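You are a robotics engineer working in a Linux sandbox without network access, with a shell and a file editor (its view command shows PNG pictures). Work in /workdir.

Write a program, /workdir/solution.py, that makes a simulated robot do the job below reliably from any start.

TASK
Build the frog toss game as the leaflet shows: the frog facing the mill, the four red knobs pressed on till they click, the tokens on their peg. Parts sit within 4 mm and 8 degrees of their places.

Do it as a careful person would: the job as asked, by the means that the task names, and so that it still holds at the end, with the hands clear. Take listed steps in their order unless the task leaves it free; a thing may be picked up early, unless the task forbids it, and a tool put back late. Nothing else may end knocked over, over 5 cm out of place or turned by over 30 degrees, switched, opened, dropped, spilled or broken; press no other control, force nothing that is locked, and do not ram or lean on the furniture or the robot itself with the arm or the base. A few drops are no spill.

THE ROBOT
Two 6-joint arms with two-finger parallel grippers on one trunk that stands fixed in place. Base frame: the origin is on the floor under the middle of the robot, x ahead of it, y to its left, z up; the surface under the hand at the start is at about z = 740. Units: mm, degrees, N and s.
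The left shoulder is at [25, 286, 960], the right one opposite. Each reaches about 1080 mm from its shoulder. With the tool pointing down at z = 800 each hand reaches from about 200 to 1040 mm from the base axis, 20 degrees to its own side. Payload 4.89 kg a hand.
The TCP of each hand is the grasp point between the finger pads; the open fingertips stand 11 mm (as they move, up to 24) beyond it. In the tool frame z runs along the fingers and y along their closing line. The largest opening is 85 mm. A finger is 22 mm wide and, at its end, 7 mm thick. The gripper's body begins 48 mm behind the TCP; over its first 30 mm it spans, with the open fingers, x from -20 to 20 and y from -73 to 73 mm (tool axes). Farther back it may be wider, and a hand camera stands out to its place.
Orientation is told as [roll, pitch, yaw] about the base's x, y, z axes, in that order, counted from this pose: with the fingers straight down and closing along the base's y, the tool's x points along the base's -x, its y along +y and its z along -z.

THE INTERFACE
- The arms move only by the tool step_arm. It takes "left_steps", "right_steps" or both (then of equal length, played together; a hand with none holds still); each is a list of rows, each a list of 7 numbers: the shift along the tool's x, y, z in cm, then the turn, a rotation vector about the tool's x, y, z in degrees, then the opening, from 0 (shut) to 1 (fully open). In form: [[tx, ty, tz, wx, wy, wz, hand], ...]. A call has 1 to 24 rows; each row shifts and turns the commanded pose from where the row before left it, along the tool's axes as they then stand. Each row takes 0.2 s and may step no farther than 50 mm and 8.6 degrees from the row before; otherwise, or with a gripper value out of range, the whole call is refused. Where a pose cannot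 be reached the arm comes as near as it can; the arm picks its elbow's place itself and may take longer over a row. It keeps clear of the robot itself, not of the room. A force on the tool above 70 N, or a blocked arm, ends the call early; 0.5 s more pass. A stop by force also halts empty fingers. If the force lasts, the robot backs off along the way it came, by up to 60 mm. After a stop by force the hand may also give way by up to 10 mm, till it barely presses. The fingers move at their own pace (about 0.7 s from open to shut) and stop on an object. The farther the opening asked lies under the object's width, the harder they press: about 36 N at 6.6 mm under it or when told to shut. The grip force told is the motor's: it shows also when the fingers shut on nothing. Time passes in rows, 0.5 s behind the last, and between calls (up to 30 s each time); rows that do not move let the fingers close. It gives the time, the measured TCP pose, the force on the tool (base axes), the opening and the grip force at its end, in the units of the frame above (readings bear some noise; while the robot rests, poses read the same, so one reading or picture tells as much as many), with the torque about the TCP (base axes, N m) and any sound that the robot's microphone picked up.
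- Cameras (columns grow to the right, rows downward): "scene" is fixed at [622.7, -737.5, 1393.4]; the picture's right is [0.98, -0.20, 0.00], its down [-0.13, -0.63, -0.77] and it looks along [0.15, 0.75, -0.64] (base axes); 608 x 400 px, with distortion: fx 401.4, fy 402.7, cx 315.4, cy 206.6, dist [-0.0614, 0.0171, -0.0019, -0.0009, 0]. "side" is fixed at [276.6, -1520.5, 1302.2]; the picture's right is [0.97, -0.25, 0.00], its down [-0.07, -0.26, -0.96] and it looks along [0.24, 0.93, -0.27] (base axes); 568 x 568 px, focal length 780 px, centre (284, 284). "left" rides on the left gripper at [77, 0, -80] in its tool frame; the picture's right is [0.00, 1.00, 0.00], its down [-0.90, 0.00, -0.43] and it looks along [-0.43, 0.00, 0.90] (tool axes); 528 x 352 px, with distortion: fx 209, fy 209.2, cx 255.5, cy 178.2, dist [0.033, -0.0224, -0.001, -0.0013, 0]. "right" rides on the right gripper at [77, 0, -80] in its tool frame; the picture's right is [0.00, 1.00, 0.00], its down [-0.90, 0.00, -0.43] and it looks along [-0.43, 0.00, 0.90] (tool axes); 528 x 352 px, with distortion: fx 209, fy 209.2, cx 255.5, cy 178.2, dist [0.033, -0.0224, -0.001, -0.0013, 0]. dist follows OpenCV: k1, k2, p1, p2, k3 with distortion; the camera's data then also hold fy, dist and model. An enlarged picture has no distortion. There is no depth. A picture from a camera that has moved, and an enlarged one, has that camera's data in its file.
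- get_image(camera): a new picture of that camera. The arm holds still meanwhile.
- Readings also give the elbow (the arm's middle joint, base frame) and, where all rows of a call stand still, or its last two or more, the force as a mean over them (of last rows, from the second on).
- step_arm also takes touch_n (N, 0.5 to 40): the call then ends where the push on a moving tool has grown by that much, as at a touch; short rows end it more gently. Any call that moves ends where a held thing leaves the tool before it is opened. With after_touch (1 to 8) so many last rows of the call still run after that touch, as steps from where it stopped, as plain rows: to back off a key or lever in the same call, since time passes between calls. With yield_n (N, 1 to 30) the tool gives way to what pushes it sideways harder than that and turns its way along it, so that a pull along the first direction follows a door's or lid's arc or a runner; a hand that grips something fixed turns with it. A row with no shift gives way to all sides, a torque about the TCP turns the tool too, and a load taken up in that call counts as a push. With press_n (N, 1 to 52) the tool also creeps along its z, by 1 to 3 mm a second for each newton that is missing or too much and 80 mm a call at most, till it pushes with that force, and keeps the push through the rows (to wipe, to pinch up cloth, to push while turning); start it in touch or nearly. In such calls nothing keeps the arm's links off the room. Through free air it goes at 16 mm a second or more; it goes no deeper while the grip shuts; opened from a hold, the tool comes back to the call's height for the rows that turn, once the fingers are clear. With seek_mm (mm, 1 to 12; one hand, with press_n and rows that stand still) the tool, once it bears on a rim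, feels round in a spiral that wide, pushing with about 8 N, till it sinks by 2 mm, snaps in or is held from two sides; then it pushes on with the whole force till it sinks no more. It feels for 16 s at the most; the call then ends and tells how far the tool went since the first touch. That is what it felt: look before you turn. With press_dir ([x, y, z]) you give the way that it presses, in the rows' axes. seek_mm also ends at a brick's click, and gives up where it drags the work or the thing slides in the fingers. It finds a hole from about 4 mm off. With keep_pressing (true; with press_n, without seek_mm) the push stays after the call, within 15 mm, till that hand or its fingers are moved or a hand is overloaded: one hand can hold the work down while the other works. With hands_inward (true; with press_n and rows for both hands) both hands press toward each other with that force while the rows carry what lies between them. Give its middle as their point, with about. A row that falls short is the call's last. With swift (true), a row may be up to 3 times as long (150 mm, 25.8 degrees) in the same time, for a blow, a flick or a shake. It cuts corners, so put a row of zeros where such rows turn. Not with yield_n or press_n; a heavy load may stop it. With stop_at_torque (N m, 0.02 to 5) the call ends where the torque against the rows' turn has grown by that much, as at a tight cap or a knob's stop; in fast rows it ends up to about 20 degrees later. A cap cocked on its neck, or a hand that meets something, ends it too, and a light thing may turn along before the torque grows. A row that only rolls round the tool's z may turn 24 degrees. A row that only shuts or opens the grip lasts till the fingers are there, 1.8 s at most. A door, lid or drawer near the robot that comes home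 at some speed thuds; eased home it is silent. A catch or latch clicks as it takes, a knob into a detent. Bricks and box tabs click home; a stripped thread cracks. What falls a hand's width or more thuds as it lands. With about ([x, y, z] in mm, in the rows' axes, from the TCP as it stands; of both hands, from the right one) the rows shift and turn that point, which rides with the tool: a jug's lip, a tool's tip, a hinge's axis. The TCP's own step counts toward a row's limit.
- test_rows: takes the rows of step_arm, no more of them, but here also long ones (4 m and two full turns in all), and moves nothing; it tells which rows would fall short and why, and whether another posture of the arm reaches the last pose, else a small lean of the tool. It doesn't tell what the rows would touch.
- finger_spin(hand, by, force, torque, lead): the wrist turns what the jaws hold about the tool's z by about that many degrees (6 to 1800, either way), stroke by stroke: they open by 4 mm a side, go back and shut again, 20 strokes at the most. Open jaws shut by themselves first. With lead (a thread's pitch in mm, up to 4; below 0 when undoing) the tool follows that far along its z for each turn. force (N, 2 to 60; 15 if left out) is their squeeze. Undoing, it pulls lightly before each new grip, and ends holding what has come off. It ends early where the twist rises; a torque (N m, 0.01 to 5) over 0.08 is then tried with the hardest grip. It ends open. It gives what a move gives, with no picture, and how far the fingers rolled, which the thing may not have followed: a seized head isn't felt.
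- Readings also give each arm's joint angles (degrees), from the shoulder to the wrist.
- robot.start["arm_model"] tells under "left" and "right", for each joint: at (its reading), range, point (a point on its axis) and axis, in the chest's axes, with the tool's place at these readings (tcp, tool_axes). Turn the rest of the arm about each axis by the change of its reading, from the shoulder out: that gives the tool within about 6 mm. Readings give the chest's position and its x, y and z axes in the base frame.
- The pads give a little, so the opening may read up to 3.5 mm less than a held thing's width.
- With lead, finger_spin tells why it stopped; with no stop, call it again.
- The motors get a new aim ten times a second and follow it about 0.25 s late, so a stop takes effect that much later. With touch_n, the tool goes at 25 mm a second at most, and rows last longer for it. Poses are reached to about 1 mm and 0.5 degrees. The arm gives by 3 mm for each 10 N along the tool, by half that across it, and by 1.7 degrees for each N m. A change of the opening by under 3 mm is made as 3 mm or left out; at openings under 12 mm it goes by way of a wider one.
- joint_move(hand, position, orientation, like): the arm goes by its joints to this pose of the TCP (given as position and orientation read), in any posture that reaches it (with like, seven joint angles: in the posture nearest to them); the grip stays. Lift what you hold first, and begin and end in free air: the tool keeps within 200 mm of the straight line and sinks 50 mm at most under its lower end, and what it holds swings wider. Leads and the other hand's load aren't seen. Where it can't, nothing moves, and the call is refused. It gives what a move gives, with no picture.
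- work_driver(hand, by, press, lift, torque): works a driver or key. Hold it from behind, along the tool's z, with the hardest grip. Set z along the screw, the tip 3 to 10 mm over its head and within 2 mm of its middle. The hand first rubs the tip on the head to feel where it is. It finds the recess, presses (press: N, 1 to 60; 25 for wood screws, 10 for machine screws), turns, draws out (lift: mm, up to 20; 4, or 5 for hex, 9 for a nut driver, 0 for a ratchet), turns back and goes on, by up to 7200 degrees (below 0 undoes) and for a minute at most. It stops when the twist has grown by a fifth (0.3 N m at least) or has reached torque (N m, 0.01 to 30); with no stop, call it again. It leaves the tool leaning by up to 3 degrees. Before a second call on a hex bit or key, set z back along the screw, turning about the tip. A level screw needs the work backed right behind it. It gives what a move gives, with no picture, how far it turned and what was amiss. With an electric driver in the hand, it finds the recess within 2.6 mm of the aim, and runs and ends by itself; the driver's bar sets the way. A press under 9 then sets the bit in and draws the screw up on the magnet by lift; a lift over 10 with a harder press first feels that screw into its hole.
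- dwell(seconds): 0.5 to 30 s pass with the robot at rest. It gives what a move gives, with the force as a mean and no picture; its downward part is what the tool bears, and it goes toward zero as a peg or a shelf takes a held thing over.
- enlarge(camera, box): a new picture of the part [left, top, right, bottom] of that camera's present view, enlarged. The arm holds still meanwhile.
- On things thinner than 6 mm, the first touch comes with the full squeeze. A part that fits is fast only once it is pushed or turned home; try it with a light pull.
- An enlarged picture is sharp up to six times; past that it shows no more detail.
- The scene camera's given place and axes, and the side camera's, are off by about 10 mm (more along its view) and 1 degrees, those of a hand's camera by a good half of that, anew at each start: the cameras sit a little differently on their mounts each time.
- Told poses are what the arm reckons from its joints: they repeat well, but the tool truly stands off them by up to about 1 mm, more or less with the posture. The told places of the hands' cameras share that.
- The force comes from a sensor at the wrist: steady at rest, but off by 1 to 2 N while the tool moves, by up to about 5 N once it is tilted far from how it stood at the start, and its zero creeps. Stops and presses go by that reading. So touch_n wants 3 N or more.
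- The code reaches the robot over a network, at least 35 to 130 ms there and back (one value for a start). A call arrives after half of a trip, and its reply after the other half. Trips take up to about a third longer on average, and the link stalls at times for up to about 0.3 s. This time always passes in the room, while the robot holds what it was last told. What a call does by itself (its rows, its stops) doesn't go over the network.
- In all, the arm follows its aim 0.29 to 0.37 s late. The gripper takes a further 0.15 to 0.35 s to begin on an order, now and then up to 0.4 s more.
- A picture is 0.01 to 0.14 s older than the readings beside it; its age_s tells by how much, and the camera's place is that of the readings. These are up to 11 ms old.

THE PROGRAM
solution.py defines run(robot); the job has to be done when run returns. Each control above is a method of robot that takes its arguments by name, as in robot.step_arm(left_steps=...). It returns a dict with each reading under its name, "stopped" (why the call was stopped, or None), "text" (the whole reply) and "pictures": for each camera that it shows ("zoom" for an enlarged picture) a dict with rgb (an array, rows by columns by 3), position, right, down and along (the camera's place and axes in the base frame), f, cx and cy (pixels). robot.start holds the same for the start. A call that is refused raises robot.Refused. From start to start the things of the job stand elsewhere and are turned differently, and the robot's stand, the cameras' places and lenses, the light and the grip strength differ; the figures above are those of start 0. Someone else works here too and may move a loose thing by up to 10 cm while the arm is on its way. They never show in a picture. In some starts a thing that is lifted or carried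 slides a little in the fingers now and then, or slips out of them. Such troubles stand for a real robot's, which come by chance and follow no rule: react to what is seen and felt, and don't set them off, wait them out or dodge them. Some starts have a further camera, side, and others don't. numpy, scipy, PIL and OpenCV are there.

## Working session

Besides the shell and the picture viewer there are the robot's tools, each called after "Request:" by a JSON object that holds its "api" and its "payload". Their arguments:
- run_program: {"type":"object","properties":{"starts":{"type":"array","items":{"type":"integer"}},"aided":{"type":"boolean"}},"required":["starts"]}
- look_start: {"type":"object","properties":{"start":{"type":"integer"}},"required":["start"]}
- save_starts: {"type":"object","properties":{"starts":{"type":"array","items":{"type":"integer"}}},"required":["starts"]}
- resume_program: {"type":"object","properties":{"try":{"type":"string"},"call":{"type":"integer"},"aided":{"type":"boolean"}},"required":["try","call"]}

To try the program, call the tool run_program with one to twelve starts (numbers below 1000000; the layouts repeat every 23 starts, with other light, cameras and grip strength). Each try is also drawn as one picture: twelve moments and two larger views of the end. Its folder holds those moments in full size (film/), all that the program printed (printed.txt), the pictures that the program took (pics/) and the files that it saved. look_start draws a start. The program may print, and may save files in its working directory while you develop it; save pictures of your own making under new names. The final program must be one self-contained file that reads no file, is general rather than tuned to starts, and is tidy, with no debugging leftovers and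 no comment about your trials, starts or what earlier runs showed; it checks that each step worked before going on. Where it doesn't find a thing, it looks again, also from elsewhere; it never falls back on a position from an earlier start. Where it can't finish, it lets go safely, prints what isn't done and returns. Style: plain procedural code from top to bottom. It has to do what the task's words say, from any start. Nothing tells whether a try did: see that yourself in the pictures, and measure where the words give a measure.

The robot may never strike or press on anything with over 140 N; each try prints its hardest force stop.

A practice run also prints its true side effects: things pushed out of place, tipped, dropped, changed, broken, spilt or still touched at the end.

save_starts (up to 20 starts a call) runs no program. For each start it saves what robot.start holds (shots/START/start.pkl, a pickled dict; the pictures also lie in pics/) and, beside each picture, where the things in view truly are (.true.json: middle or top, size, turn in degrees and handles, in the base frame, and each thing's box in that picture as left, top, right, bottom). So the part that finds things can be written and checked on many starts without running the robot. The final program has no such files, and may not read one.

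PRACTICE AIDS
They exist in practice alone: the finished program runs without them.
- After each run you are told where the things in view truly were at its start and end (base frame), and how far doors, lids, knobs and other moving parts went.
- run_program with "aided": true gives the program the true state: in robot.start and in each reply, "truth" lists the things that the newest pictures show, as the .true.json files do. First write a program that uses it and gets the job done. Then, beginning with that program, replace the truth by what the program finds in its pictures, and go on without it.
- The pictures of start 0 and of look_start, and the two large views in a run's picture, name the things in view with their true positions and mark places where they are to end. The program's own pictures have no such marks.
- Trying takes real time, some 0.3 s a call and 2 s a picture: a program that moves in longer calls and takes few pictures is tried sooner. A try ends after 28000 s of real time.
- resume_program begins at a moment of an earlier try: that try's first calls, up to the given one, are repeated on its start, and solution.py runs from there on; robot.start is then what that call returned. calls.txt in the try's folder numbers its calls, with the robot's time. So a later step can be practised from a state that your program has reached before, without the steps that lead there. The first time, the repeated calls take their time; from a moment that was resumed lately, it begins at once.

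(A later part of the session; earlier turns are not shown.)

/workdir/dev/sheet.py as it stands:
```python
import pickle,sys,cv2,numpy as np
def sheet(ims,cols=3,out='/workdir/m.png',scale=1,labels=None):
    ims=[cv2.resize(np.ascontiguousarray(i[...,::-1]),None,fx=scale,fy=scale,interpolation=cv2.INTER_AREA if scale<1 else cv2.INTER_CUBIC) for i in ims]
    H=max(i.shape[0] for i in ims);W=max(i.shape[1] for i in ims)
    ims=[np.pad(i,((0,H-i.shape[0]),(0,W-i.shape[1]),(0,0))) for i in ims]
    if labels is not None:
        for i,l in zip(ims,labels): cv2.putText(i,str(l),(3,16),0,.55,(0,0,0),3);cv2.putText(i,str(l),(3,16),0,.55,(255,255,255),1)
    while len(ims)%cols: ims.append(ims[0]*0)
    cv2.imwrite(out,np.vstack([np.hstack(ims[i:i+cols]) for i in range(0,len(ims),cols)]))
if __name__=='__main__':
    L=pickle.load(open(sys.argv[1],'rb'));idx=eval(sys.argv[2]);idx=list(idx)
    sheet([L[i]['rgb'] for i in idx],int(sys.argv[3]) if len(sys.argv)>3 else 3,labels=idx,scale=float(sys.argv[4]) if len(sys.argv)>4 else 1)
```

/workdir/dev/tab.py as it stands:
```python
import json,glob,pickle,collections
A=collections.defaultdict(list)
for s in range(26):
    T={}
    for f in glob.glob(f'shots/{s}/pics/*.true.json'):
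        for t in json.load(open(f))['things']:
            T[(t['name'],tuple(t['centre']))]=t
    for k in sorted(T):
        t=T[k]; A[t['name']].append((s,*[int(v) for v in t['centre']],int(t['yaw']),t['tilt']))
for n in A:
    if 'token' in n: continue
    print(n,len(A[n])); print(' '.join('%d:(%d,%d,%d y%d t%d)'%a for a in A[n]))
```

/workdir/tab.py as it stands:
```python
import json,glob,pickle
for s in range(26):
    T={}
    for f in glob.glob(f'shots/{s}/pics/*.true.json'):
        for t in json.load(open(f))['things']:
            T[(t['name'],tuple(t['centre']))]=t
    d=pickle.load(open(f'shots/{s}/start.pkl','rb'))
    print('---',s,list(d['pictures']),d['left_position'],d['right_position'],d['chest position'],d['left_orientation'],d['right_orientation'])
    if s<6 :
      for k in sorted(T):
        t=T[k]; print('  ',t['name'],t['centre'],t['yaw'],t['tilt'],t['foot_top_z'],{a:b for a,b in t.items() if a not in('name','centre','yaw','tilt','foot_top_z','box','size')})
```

View /workdir/start0/pics/000_scene.png

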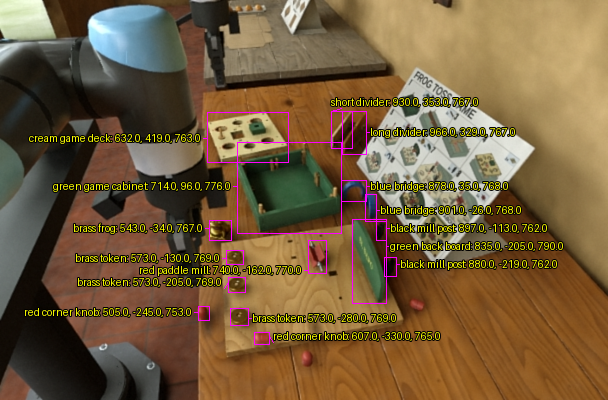

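```bash
cd /workdir; python dev/tab.py; ls shots/0 shots/0/pics; cat shots/0/pics/*scene.true.json | head -c 5000; cat dev/m2.py; cat dev/m3.py
```

```text
black mill post 52
0:(880,-219,762 y96 t0) 0:(897,-113,762 y129 t0) 1:(828,-366,762 y-7 t0) 1:(940,161,762 y-153 t0) 2:(866,-324,762 y-43 t0) 2:(1067,-105,762 y42 t0) 3:(529,4,762 y-36 t0) 3:(767,-50,762 y129 t0) 4:(902,177,762 y-40 t0) 4:(908,-37,762 y-159 t0) 5:(562,108,762 y-170 t0) 5:(573,-255,762 y167 t0) 6:(834,209,762 y1 t0) 6:(929,156,762 y21 t0) 7:(908,181,762 y66 t0) 7:(979,-26,762 y115 t0) 8:(648,76,762 y25 t0) 8:(727,-326,762 y-136 t0) 9:(638,175,762 y41 t0) 9:(949,58,762 y115 t0) 10:(529,-25,762 y-88 t0) 10:(840,89,762 y-10 t0) 11:(621,268,762 y-36 t0) 11:(897,153,762 y-112 t0) 12:(773,132,762 y52 t0) 12:(909,274,762 y-37 t0) 13:(546,134,762 y-157 t0) 13:(784,9,746 y133 t90) 14:(940,69,762 y175 t0) 14:(952,-182,762 y-79 t0) 15:(838,10,746 y90 t90) 15:(923,25,762 y75 t0) 16:(902,-377,762 y37 t0) 16:(943,43,762 y129 t0) 17:(779,-277,748 y-4 t90) 17:(919,-72,762 y68 t0) 18:(512,-199,762 y54 t0) 18:(524,-139,762 y11 t0) 19:(505,-72,762 y42 t0) 19:(566,-241,762 y-3 t0) 20:(640,110,762 y-81 t0) 20:(975,19,762 y97 t0) 21:(568,-148,762 y36 t0) 21:(574,-202,762 y131 t0) 22:(622,54,762 y49 t0) 22:(1032,29,762 y118 t0) 23:(880,-219,762 y96 t0) 23:(897,-113,762 y129 t0) 24:(828,-366,762 y-7 t0) 24:(940,161,762 y-153 t0) 25:(866,-324,762 y-43 t0) 25:(1067,-105,762 y42 t0)
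blue bridge 52
0:(878,35,768 y178 t0) 0:(901,-26,768 y84 t0) 1:(771,-390,768 y-94 t0) 1:(1003,37,768 y165 t0) 2:(735,22,768 y-7 t0) 2:(968,-7,747 y-43 t90) 3:(514,-95,768 y97 t0) 3:(819,-82,768 y65 t0) 4:(520,-155,768 y-92 t0) 4:(947,-217,768 y-167 t0) 5:(731,-418,768 y14 t0) 5:(976,-210,768 y172 t0) 6:(629,-413,768 y-48 t0) 6:(764,-416,768 y100 t0) 7:(583,81,768 y-142 t0) 7:(623,-343,768 y20 t0) 8:(705,-283,768 y7 t0) 8:(904,0,747 y-126 t90) 9:(670,57,768 y-35 t0) 9:(1003,-75,768 y-116 t0) 10:(758,-295,773 y-89 t0) 10:(840,180,768 y-23 t0) 11:(679,-294,768 y113 t0) 11:(823,-287,768 y55 t0) 12:(522,9,768 y54 t0) 12:(660,-271,768 y-69 t0) 13:(670,-355,768 y-63 t0) 13:(772,59,768 y131 t0) 14:(738,-472,768 y68 t0) 14:(904,-39,768 y-90 t0) 15:(626,-338,768 y-27 t0) 15:(822,-365,768 y112 t0) 16:(781,-412,768 y58 t0) 16:(1059,-183,768 y132 t0) 17:(536,82,768 y68 t0) 17:(609,59,747 y1 t90) 18:(913,-323,768 y-77 t0) 18:(965,-139,768 y-102 t0) 19:(796,-251,768 y141 t0) 19:(884,237,768 y-117 t0) 20:(925,-327,768 y28 t0) 20:(982,111,768 y83 t0) 21:(617,25,768 y63 t0) 21:(672,-395,768 y7 t0) 22:(615,111,768 y101 t0) 22:(773,-265,747 y-179 t90) 23:(878,35,768 y178 t0) 23:(901,-26,768 y84 t0) 24:(771,-390,768 y-94 t0) 24:(1003,37,768 y165 t0) 25:(735,22,768 y-7 t0) 25:(968,-7,747 y-43 t90)
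brass frog 26
0:(543,-34,767 y-26 t0) 1:(891,46,767 y-175 t0) 2:(847,11,767 y-41 t0) 3:(855,-2,767 y107 t0) 4:(795,-370,767 y96 t0) 5:(818,-193,771 y-88 t0) 6:(849,16,767 y-90 t0) 7:(802,-341,767 y-171 t0) 8:(755,94,759 y96 t100) 9:(1009,-257,760 y108 t73) 10:(917,-181,767 y-1 t0) 11:(999,-87,758 y-167 t135) 12:(908,38,767 y41 t0) 13:(670,72,758 y54 t135) 14:(1073,-189,767 y-54 t0) 15:(619,95,767 y-21 t0) 16:(863,-205,771 y-90 t0) 17:(980,-151,767 y-42 t0) 18:(666,-342,767 y24 t0) 19:(763,-55,771 y-90 t0) 20:(655,-327,767 y57 t0) 21:(838,-387,760 y-10 t73) 22:(908,-261,767 y68 t0) 23:(543,-34,767 y-26 t0) 24:(891,46,767 y-175 t0) 25:(847,11,767 y-41 t0)
cream game deck 26
0:(632,419,763 y-80 t0) 1:(741,481,763 y-71 t0) 2:(751,481,763 y97 t0) 3:(674,411,763 y90 t0) 4:(643,410,763 y5 t0) 5:(694,422,763 y-106 t0) 6:(672,425,763 y-89 t0) 7:(687,423,763 y-91 t0) 8:(644,521,763 y-104 t0) 9:(746,480,763 y-95 t0) 10:(651,414,763 y-80 t0) 11:(689,496,763 y-75 t0) 12:(636,571,763 y-82 t0) 13:(653,567,763 y-94 t0) 14:(701,390,763 y-93 t0) 15:(702,492,763 y-88 t0) 16:(743,428,763 y-5 t0) 17:(635,525,763 y3 t0) 18:(638,419,763 y77 t0) 19:(666,594,763 y-94 t0) 20:(740,487,763 y-85 t0) 21:(704,440,763 y90 t0) 22:(769,559,763 y-88 t0) 23:(632,419,763 y-80 t0) 24:(741,481,763 y-71 t0) 25:(751,481,763 y97 t0)
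green back board 26
0:(835,-205,790 y-90 t0) 1:(929,-191,790 y-91 t0) 2:(935,-155,790 y-90 t0) 3:(835,-255,790 y-90 t0) 4:(835,-155,790 y-90 t0) 5:(890,-191,790 y-88 t0) 6:(885,-205,790 y-90 t0) 7:(885,-155,790 y-90 t0) 8:(835,-105,790 y-90 t0) 9:(935,-155,790 y-90 t0) 10:(826,-206,790 y-89 t0) 11:(877,-95,790 y-91 t0) 12:(835,-55,790 y-90 t0) 13:(835,-155,790 y-90 t0) 14:(865,-241,790 y-89 t0) 15:(885,-155,790 y-90 t0) 16:(935,-205,790 y-90 t0) 17:(835,-105,790 y-90 t0) 18:(835,-155,790 y-90 t0) 19:(835,-55,790 y-90 t0) 20:(935,-155,790 y-90 t0) 21:(885,-205,790 y-90 t0) 22:(935,-55,790 y-90 t0) 23:(835,-205,790 y-90 t0) 24:(929,-191,790 y-91 t0) 25:(935,-155,790 y-90 t0)
green game cabinet 26
0:(714,96,776 y-81 t0) 1:(721,148,776 y-87 t0) 2:(796,177,776 y7 t0) 3:(685,114,776 y86 t0) 4:(669,139,776 y-161 t0) 5:(758,125,776 y13 t0) 6:(676,90,776 y-107 t0) 7:(737,130,776 y89 t0) 8:(733,226,776 y11 t0) 9:(815,172,776 y-90 t0) 10:(635,122,776 y-88 t0) 11:(761,211,776 y-90 t0) 12:(656,267,776 y178 t0) 13:(741,214,776 y175 t0) 14:(722,64,776 y-118 t0) 15:(780,157,776 y-82 t0) 16:(764,122,776 y159 t0) 17:(740,188,776 y-2 t0) 18:(671,134,776 y165 t0) 19:(659,233,776 y-15 t0) 20:(817,176,776 y-9 t0) 21:(811,101,776 y159 t0) 22:(853,295,776 y178 t0) 23:(714,96,776 y-81 t0) 24:(721,148,776 y-87 t0) 25:(796,177,776 y7 t0)
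long divider 26
0:(966,329,767 y-124 t0) 1:(970,317,767 y-80 t0) 2:(953,435,767 y-84 t0) 3:(948,342,767 y-72 t0) 4:(866,388,767 y-93 t0) 5:(922,385,767 y-97 t0) 6:(877,444,767 y-83 t0) 7:(885,358,767 y-94 t0) 8:(904,481,767 y-75 t0) 9:(946,434,767 y-88 t0) 10:(897,407,767 y-95 t0) 11:(992,454,767 y-64 t0) 12:(843,502,767 y-84 t0) 13:(936,443,767 y-91 t0) 14:(912,358,767 y-84 t0) 15:(950,449,767 y-107 t0) 16:(984,407,767 y-76 t0) 17:(850,550,767 y-79 t0) 18:(883,489,767 y-81 t0) 19:(896,472,767 y-96 t0) 20:(978,441,767 y-69 t0) 21:(911,390,767 y-110 t0) 22:(952,550,767 y-90 t0) 23:(966,329,767 y-124 t0) 24:(970,317,767 y-80 t0) 25:(953,435,767 y-84 t0)
red corner knob 52
0:(505,-245,753 y-160 t0) 0:(607,-330,765 y-3 t88) 1:(607,-337,749 y-162 t89) 1:(785,-118,765 y-90 t88) 2:(736,-355,749 y-51 t88) 2:(901,-217,765 y-57 t88) 3:(750,-430,753 y-40 t0) 3:(766,-257,764 y-152 t101) 4:(578,-302,753 y70 t0) 4:(755,-270,765 y-46 t88) 5:(791,-17,749 y11 t88) 5:(846,-85,765 y-81 t88) 6:(573,-257,753 y61 t0) 6:(848,-243,765 y68 t88) 7:(715,-270,765 y-151 t88) 7:(778,-200,765 y-90 t88) 8:(516,-229,749 y1 t88) 8:(778,-89,765 y21 t88) 9:(697,-325,749 y-150 t89) 9:(780,-319,753 y-164 t0) 10:(677,-402,749 y133 t88) 10:(874,44,753 y46 t0) 11:(661,38,765 y-146 t88) 11:(857,78,753 y89 t67) 12:(875,219,753 y-66 t0) 12:(877,141,753 y-13 t0) 13:(667,-313,749 y-115 t88) 13:(895,-7,753 y-70 t0) 14:(796,-457,753 y-74 t0) 14:(849,-365,765 y70 t88) 15:(610,182,753 y-164 t0) 15:(961,-133,753 y-91 t0) 16:(865,-139,765 y-168 t92) 16:(1004,-160,753 y-48 t0) 17:(513,37,753 y122 t0) 17:(615,-300,749 y-4 t88) 18:(597,-30,765 y146 t88) 18:(788,-204,765 y-92 t88) 19:(672,-145,765 y-146 t88) 19:(735,-156,765 y64 t88) 20:(687,41,753 y106 t0) 20:(737,-246,765 y33 t88) 21:(672,-214,765 y-71 t88) 21:(935,-131,753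 y129 t0) 22:(692,219,753 y53 t0) 22:(879,91,749 y-105 t88) 23:(505,-245,753 y-160 t0) 23:(607,-330,765 y-3 t88) 24:(607,-337,749 y-162 t89) 24:(785,-118,765 y-90 t88) 25:(736,-355,749 y-51 t88) 25:(901,-217,765 y-57 t88)
red paddle mill 26
0:(740,-162,770 y-86 t0) 1:(874,-246,770 y70 t0) 2:(812,-310,762 y108 t25) 3:(812,-414,757 y94 t9) 4:(663,-335,754 y24 t0) 5:(809,-357,755 y-47 t90) 6:(751,-113,770 y-130 t0) 7:(976,-134,754 y-130 t0) 8:(754,-215,770 y-149 t0) 9:(858,-56,770 y105 t0) 10:(729,-200,770 y-22 t0) 11:(694,-173,770 y-4 t0) 12:(653,5,770 y174 t0) 13:(905,-165,754 y-110 t0) 14:(725,-191,770 y63 t0) 15:(724,-2,754 y-1 t0) 16:(1006,-274,754 y117 t0) 17:(512,-197,754 y85 t0) 18:(734,-80,770 y66 t0) 19:(651,-228,754 y-170 t0) 20:(765,-342,754 y-127 t0) 21:(743,-361,762 y77 t25) 22:(778,-221,754 y178 t90) 23:(740,-162,770 y-86 t0) 24:(874,-246,770 y70 t0) 25:(812,-310,762 y108 t25)
short divider 26
0:(930,353,767 y-124 t0) 1:(927,309,767 y-80 t0) 2:(909,430,767 y-84 t0) 3:(907,328,767 y-72 t0) 4:(822,390,767 y-93 t0) 5:(879,390,767 y-97 t0) 6:(833,439,767 y-83 t0) 7:(841,361,767 y-94 t0) 8:(861,470,767 y-75 t0) 9:(902,432,767 y-88 t0) 10:(853,411,767 y-95 t0) 11:(953,435,767 y-64 t0) 12:(799,497,767 y-84 t0) 13:(892,444,767 y-91 t0) 14:(869,353,767 y-84 t0) 15:(908,462,767 y-107 t0) 16:(941,397,767 y-76 t0) 17:(807,541,767 y-79 t0) 18:(840,483,767 y-81 t0) 19:(852,477,767 y-96 t0) 20:(937,425,767 y-69 t0) 21:(870,405,767 y-110 t0) 22:(908,550,767 y-90 t0) 23:(930,353,767 y-124 t0) 24:(927,309,767 y-80 t0) 25:(909,430,767 y-84 t0)
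shots/0:
pics
start.pkl

shots/0/pics:
000_left.json
000_left.png
000_left.true.json
000_right.json
000_right.png
000_right.true.json
000_scene.json
000_scene.png
000_scene.true.json
000_side.json
000_side.png
000_side.true.json
{"time_s": 0.0, "things": [{"name": "green game cabinet", "centre": [714.0, 96.0, 776.0], "size": [240.0, 200.0, 73.0], "yaw": -81.0, "tilt": 0, "foot_top_z": [740.0, 813.0], "box": [237, 142, 341, 233]}, {"name": "long divider", "centre": [966.0, 329.0, 767.0], "size": [219.0, 6.0, 38.0], "yaw": -124.0, "tilt": 0, "foot_top_z": [748.0, 786.0], "box": [342, 111, 366, 154]}, {"name": "short divider", "centre": [930.0, 353.0, 767.0], "size": [179.0, 6.0, 38.0], "yaw": -124.0, "tilt": 0, "foot_top_z": [748.0, 786.0], "box": [331, 111, 352, 148]}, {"name": "cream game deck", "centre": [632.0, 419.0, 763.0], "size": [240.0, 200.0, 46.0], "yaw": -80.0, "tilt": 0, "foot_top_z": [740.0, 786.0], "box": [207, 112, 288, 162]}, {"name": "green back board", "centre": [835.0, -205.0, 790.0], "size": [180.0, 8.0, 91.0], "yaw": -90.0, "tilt": 0, "foot_top_z": [745.0, 836.0], "box": [352, 219, 386, 303]}, {"name": "brass frog", "centre": [543.0, -34.0, 767.0], "size": [41.0, 46.0, 54.0], "yaw": -26.0, "tilt": 0, "foot_top_z": [740.0, 794.0], "box": [209, 220, 231, 240]}, {"name": "black mill post", "centre": [897.0, -113.0, 762.0], "size": [12.0, 16.0, 44.0], "yaw": 129.0, "tilt": 0, "foot_top_z": [740.0, 784.0], "box": [376, 221, 386, 240]}, {"name": "blue bridge", "centre": [878.0, 35.0, 768.0], "size": [58.0, 14.0, 56.0], "yaw": 178.0, "tilt": 0, "foot_top_z": [740.0, 796.0], "box": [341, 180, 366, 201]}, {"name": "black mill post", "centre": [880.0, -219.0, 762.0], "size": [12.0, 16.0, 44.0], "yaw": 96.0, "tilt": 0, "foot_top_z": [740.0, 784.0], "box": [384,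 257, 396, 276]}, {"name": "blue bridge", "centre": [901.0, -26.0, 768.0], "size": [58.0, 14.0, 56.0], "yaw": 84.0, "tilt": 0, "foot_top_z": [740.0, 796.0], "box": [365, 194, 376, 221]}, {"name": "red paddle mill", "centre": [740.0, -162.0, 770.0], "size": [92.0, 28.0, 28.0], "yaw": -86.0, "tilt": 0, "foot_top_z": [756.0, 784.0], "box": [308, 240, 326, 273]}, {"name": "brass token", "centre": [573.0, -130.0, 769.0], "size": [32.0, 32.0, 7.0], "yaw": -90.0, "tilt": 0, "foot_top_z": [766.0, 773.0], "box": [226, 250, 243, 264]}, {"name": "brass token", "centre": [573.0, -205.0, 769.0], "size": [32.0, 32.0, 7.0], "yaw": -90.0, "tilt": 0, "foot_top_z": [766.0, 773.0], "box": [228, 277, 245, 292]}, {"name": "brass token", "centre": [573.0, -280.0, 769.0], "size": [32.0, 32.0, 7.0], "yaw": -90.0, "tilt": 0, "foot_top_z": [766.0, 773.0], "box": [230, 308, 248, 325]}, {"name": "red corner knob", "centre": [607.0, -330.0, 765.0], "size": [19.0, 19.0, 25.0], "yaw": -3.0, "tilt": 88, "foot_top_z": [755.0, 775.0], "box": [254, 332, 269, 344]}, {"name": "red corner knob", "centre": [505.0, -245.0, 753.0], "size": [19.0, 19.0, 25.0], "yaw": -160.0, "tilt": 0, "foot_top_z": [740.0, 765.0], "box": [198, 306, 209, 320]}]}from metro import *
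L8=pickle.load(open('/workdir/dev/L8.pkl','rb'))
def frog(tw,td,th,pw,pd,py,pt,by,bz,b1,b2,b3,bp,hy,hz,h1,h2,h3,hp,jy,jz,j1,j2,j3,jp,ex,ey,ez,er,tx,ty,tz,t1,t2,t3,lx,ly,lz,l1,l2,lp):
    S=[box(tw,td,(0,th)),box(pw,(py-pd/2,py+pd/2),(th,th+pt)),egg((0,by,bz),(b1,b2,b3),bp*5),egg((0,hy,hz),(h1,h2,h3),hp*5),egg((0,jy,jz),(j1,j2,j3),jp*5)]
    for s in PM: S+=[egg((s*ex,ey,ez),(er,er,er)),egg((s*tx,ty,tz),(t1,t2,t3)),egg((s*lx,ly,lz),(l1,l1,l2),lp*5)]
    return S,[]
p=dict(tw=12,td=16,th=12,pw=40,pd=40,py=0,pt=3,by=4,bz=28,b1=15.5,b2=17,b3=13.5,bp=-6,hy=-9,hz=44,h1=14.5,h2=13.5,h3=6,hp=-6,jy=-14,jz=33,j1=13,j2=11,j3=3.5,jp=0,ex=8,ey=-6,ez=50,er=4,tx=15,ty=8,tz=22,t1=5.5,t2=11.5,t3=7.5,lx=13,ly=-12,lz=22,l1=3.2,l2=10,lp=-6)
idx=(0,2,4,6,8,10,12,14,16)
S=[[pose([795,-370,739],turn(Z*96))@pose([0,3,0]),[L8[i] for i in idx]]]
m,p=metro(frog,p,[k for k in p if k not in('py','tw','td')],S,Rs=(10,8,12,12,10,10,8,8,6,6,5,4,3,3),step=1.)
ims=[overlay(m,S[0][0],L8[i],1.5,440) for i in idx[:8]]
sheet(ims,4)
from metro import *
L8=pickle.load(open('/workdir/dev/L8.pkl','rb'))
ims=[]
def post(tw,td,th,w,d,h,H,sw,cy,cz):
    S=[box(tw,td,(0,th)),box(w,d,(th,h))]
    for s in PM: S.append(plate([(s*sw/2,h),(s*d/2,h),(s*d/2,H),(s*(sw/2+cy),H),(s*sw/2,H-cz)],w)[:,[1,0,2]])
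    return S,[]
p=dict(tw=6,td=10,th=10,w=12,d=16,h=33,H=44,sw=6,cy=1.5,cz=3)
S=[[pose([574,-202,739.3],turn(Z*131)),[L7[i] for i in (40,42,44,46)]],[pose([568,-148,739.3],turn(Z*36)),[L7[i] for i in (42,44,46)]]]
m,p=metro(post,p,[k for k in p if k!='H'],S,Rs=(12,8,10,8,6,5,4,3,3),step=.7)
ims+=[overlay(m,S[0][0],L7[i],1.5,440) for i in (42,46)]
def knob(r,h,r1,z1,r2,z2,r3,z3,r4,z4,rb):
    return [lathe([(r,0),(r,h)]),lathe([(r,h),(r1,z1),(r2,z2),(r3,z3),(r4,z4)])],[(circle(rb,0),-Z)]
p=dict(r=9,h=13,r1=9.5,z1=17,r2=8,z2=21.5,r3=4.5,z3=24,r4=1,z4=25,rb=4.2)
a=np.radians(29);T=pose([672-12.5*np.cos(a),-214-12.5*np.sin(a),764.3],turn(turn_onto(Z,[np.cos(a),np.sin(a),.03])))
S=[[T,[L7[i] for i in (24,26,28,30)]]]
m,p=metro(knob,p,[k for k in p if k not in('r4',)],S,Rs=(16,10,10,8,6,5,4,3,3),step=.7)
ims+=[overlay(m,S[0][0],L7[i],1.5,440) for i in (24,30)]
def bridge(ro,ri,t,zc,z0,pr,px):
    A=np.radians(np.arange(9)*22.5);S=[plate([(r*np.cos(b),zc+r*np.sin(b)) for r in(ri,ro) for b in A[i:i+2]],t) for i in range(8)]
    for s in PM: S+=[box(sorted((s*ri,s*ro)),t,(z0,zc)),lathe([(pr,0),(pr,z0)],(s*px,0))]
    return S,[]
p=dict(ro=29,ri=21,t=14,zc=27,z0=9,pr=3,px=25)
S=[[pose([672,-395,739.3],turn(Z*7)),[L7[i] for i in (32,34,36,38)]]]
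m,p=metro(bridge,p,list(p),S,Rs=(12,8,10,8,6,5,4,3,3),step=.7)
ims+=[overlay(m,S[0][0],L7[i],1.5,440) for i in (34,38)]
def mill(L,r,cr,c0,c1,w,R,t):
    sw=lambda v:v[:,[2,0,1]]
    S=[sw(lathe([(r,-L/2),(r,L/2)])),box(w,2*R,t),box(w,t,2*R)]+[sw(lathe([(cr,s*c0),(cr,s*c1)])) for s in PM]
    return S,[]
p=dict(L=92,r=2.5,cr=4.5,c0=26,c1=29.5,w=44,R=18,t=3)
S=[[pose([743,-361,761.3],turn(Z*77)@turn(Y*-25)@turn(X*45)),[L7[i] for i in (16,18,20,22)]]]
m,p=metro(mill,p,list(p),S,Rs=(16,10,10,8,6,5,4,3,3),step=.7)
ims+=[overlay(m,S[0][0],L7[i],1.5,440) for i in (18,20)]
def token(r,h,rb): return [lathe([(r,0),(r,h)],sides=32)],[(circle(rb,h),Z)]
p=dict(r=16,h=7,rb=5.3)
S=[[pose([623,-205,765.3]),[L7[i] for i in (48,50,52)]]]
m,p=metro(token,p,list(p),S,Rs=(10,8,6,5,4,3,3),step=.7)
ims+=[overlay(m,S[0][0],L7[i],1.5,440) for i in (48,50)]
def board(t,a,b,W):
    A=np.radians(np.arange(0,181,15));return [plate([(-W/2,11),(W/2,11)]+[(W/2*np.cos(x),a+b*np.sin(x)) for x in A],t)],[]
p=dict(t=8,a=60,b=31,W=180)
S=[[pose([835,-155,744.9],turn(Z*-90)),[L8[i] for i in range(20,26)]],[pose([885,-205,744.3],turn(Z*-90)),[L7[i] for i in range(54,60)]]]
m,p=metro(board,p,list(p),S,Rs=(10,8,10,8,6,5,4,3,3),step=1.5)
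ims+=[overlay(m,S[0][0],L8[20],1.5)[:440,:440],overlay(m,S[1][0],L7[56],1.5)[:440,300:740]]
sheet(ims,4)
```

```bash
cd /workdir; python - <<'E'
import pickle,numpy as np
for s in (0,5,11,14,22):
    d=pickle.load(open(f'shots/{s}/start.pkl','rb'))
    print(s,d['chest position'],d['left_position'],d['right_position'],d['left_orientation'],d['right_orientation'],list(d['pictures']))
print(d.keys()); print({k:v for k,v in d['pictures']['left'].items() if k!='rgb'})
E
cat dev/m1.py; python - <<'E'
import sys; sys.path.insert(0,'/workdir/dev')
from sheet import sheet
import pickle
sheet([pickle.load(open(f'/workdir/shots/{s}/start.pkl','rb'))['pictures']['scene']['rgb'][40:,150:] for s in (2,5,11,13,14,16,17,19,22)],3)
E
```

```text
0 [-0.0, -0.1, 960.0] [592.1, 142.8, 1053.2] [540.8, -331.0, 991.2] [0.0, 0.0, 0.0] [0.0, 0.0, 0.0] ['scene', 'right', 'left', 'side']
5 [-0.0, 0.0, 959.9] [524.9, 196.6, 1076.1] [518.5, -340.2, 1045.0] [0.0, 0.0, 0.0] [0.0, 0.0, -0.1] ['scene', 'right', 'left', 'side']
11 [-0.1, 0.2, 960.0] [695.1, 333.8, 992.0] [696.1, -273.8, 1009.1] [-0.1, -0.1, 0.0] [0.0, 0.0, 0.0] ['scene', 'right', 'left', 'side']
14 [0.0, 0.0, 960.1] [663.8, 228.3, 1066.0] [557.7, -366.1, 1003.3] [0.0, -0.1, 0.0] [0.2, 0.0, -0.2] ['scene', 'right', 'left', 'side']
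22 [0.0, -0.1, 960.0] [570.5, 357.9, 1068.8] [582.9, -171.9, 1071.8] [0.0, 0.0, 0.0] [0.1, 0.0, 0.0] ['scene', 'right', 'left', 'side']
dict_keys(['stopped', 'text', 'time_s', 'left_position', 'left_orientation', 'left_wrist_force', 'left_torque', 'left_finger_gap', 'left_finger_force', 'left_joint angles', 'left_elbow', 'right_position', 'right_orientation', 'right_wrist_force', 'right_torque', 'right_finger_gap', 'right_finger_force', 'right_joint angles', 'right_elbow', 'chest position', 'chest axes', 'pictures', 'arm_model'])
{'position': array([ 493. ,  357.9, 1147.9]), 'right': array([ 1.1e-03,  1.0e+00, -9.0e-04]), 'down': array([ 9.024e-01, -6.000e-04,  4.309e-01]), 'along': array([ 0.4309, -0.0013, -0.9024]), 'f': 209.0, 'cx': 255.5, 'cy': 178.2, 'fy': 209.2, 'dist': array([ 0.033 , -0.0224, -0.001 , -0.0013,  0.    ]), 'model': 'radial', 'age_s': 0.018}
from metro import *
def cab(W,D,H,t,fl,dr,dh,dx,dy,cb,ch,gw,gd,gh,gg,ox,oy,gc,gz,dc,dz):
    S=[box(W,D,(0,fl))]
    for s in PM:
        S+=[box(W,sorted((s*D/2,s*(D/2-t))),(fl,H)),box(sorted((s*W/2,s*(W/2-t))),D-2*t,(fl,H))]
        for u in PM:
            S+=[lathe([(dr,H),(dr,dh-dz),(dr-dc,dh)],(s*dx,u*dy)),box(sorted((s*(W/2-t),s*(W/2-t-cb))),sorted((u*(D/2-t),u*(D/2-t-cb))),(fl,ch))]
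            g=plate([(u*gg,fl),(u*(gg+gw),fl),(u*(gg+gw),gh),(u*(gg+gc),gh),(u*gg,gh-gz)],gd)
            S+=[g+[ox,s*(D/2-t-gd/2),0],g[:,[1,0,2]]+[s*(W/2-t-gd/2),oy,0]]
    return S,[]
p=dict(W=239.5,D=199.5,H=50,t=10,fl=10,dr=4,dh=73,dx=110,dy=90,cb=10,ch=50,gw=6,gd=8,gh=44,gg=3.3,ox=0,oy=0,gc=2,gz=4,dc=1.2,dz=2)
S=[[pose([685.3,112.9,738.9],turn(Z*86.4)),[L6[i] for i in range(30,57)]]]
m,p=metro(cab,p,[k for k in p if k!='dh'],S,Rs=(4,4,14,14,10,10,7,5,4,3,3),step=1.)
ims=[overlay(m,S[0][0],L6[i],1) for i in (32,55,41)]
def div(L,H,t,nw,nh,c,up):
    f=(lambda z:H-z) if up else (lambda z:z)
    S=[plate([(s*L/2,c),(s*(L/2-c),0),(s*nw/2,0),(s*nw/2,H),(s*L/2,H)],t) for s in PM]+[box(nw,t,sorted((f(nh),f(H))))]
    return S,[]
for L,up,P in ((179,0,[907.5,327.5,747]),(219,1,[948.5,341.5,747])):
    p=dict(L=L,H=38,t=6,nw=6.8,nh=19,c=2,up=up)
    S=[[pose(P,turn(Z*-72)),[L6[i] for i in range(57,69)]]]
    m,p=metro(div,p,['L','H','t','nw','nh','c'],S,Rs=(14,10,7,5,4,3,3),step=1.,slop=.3)
    ims+=[overlay(m,S[0][0],L6[i],1) for i in (57,63,66)]
sheet(ims)
```

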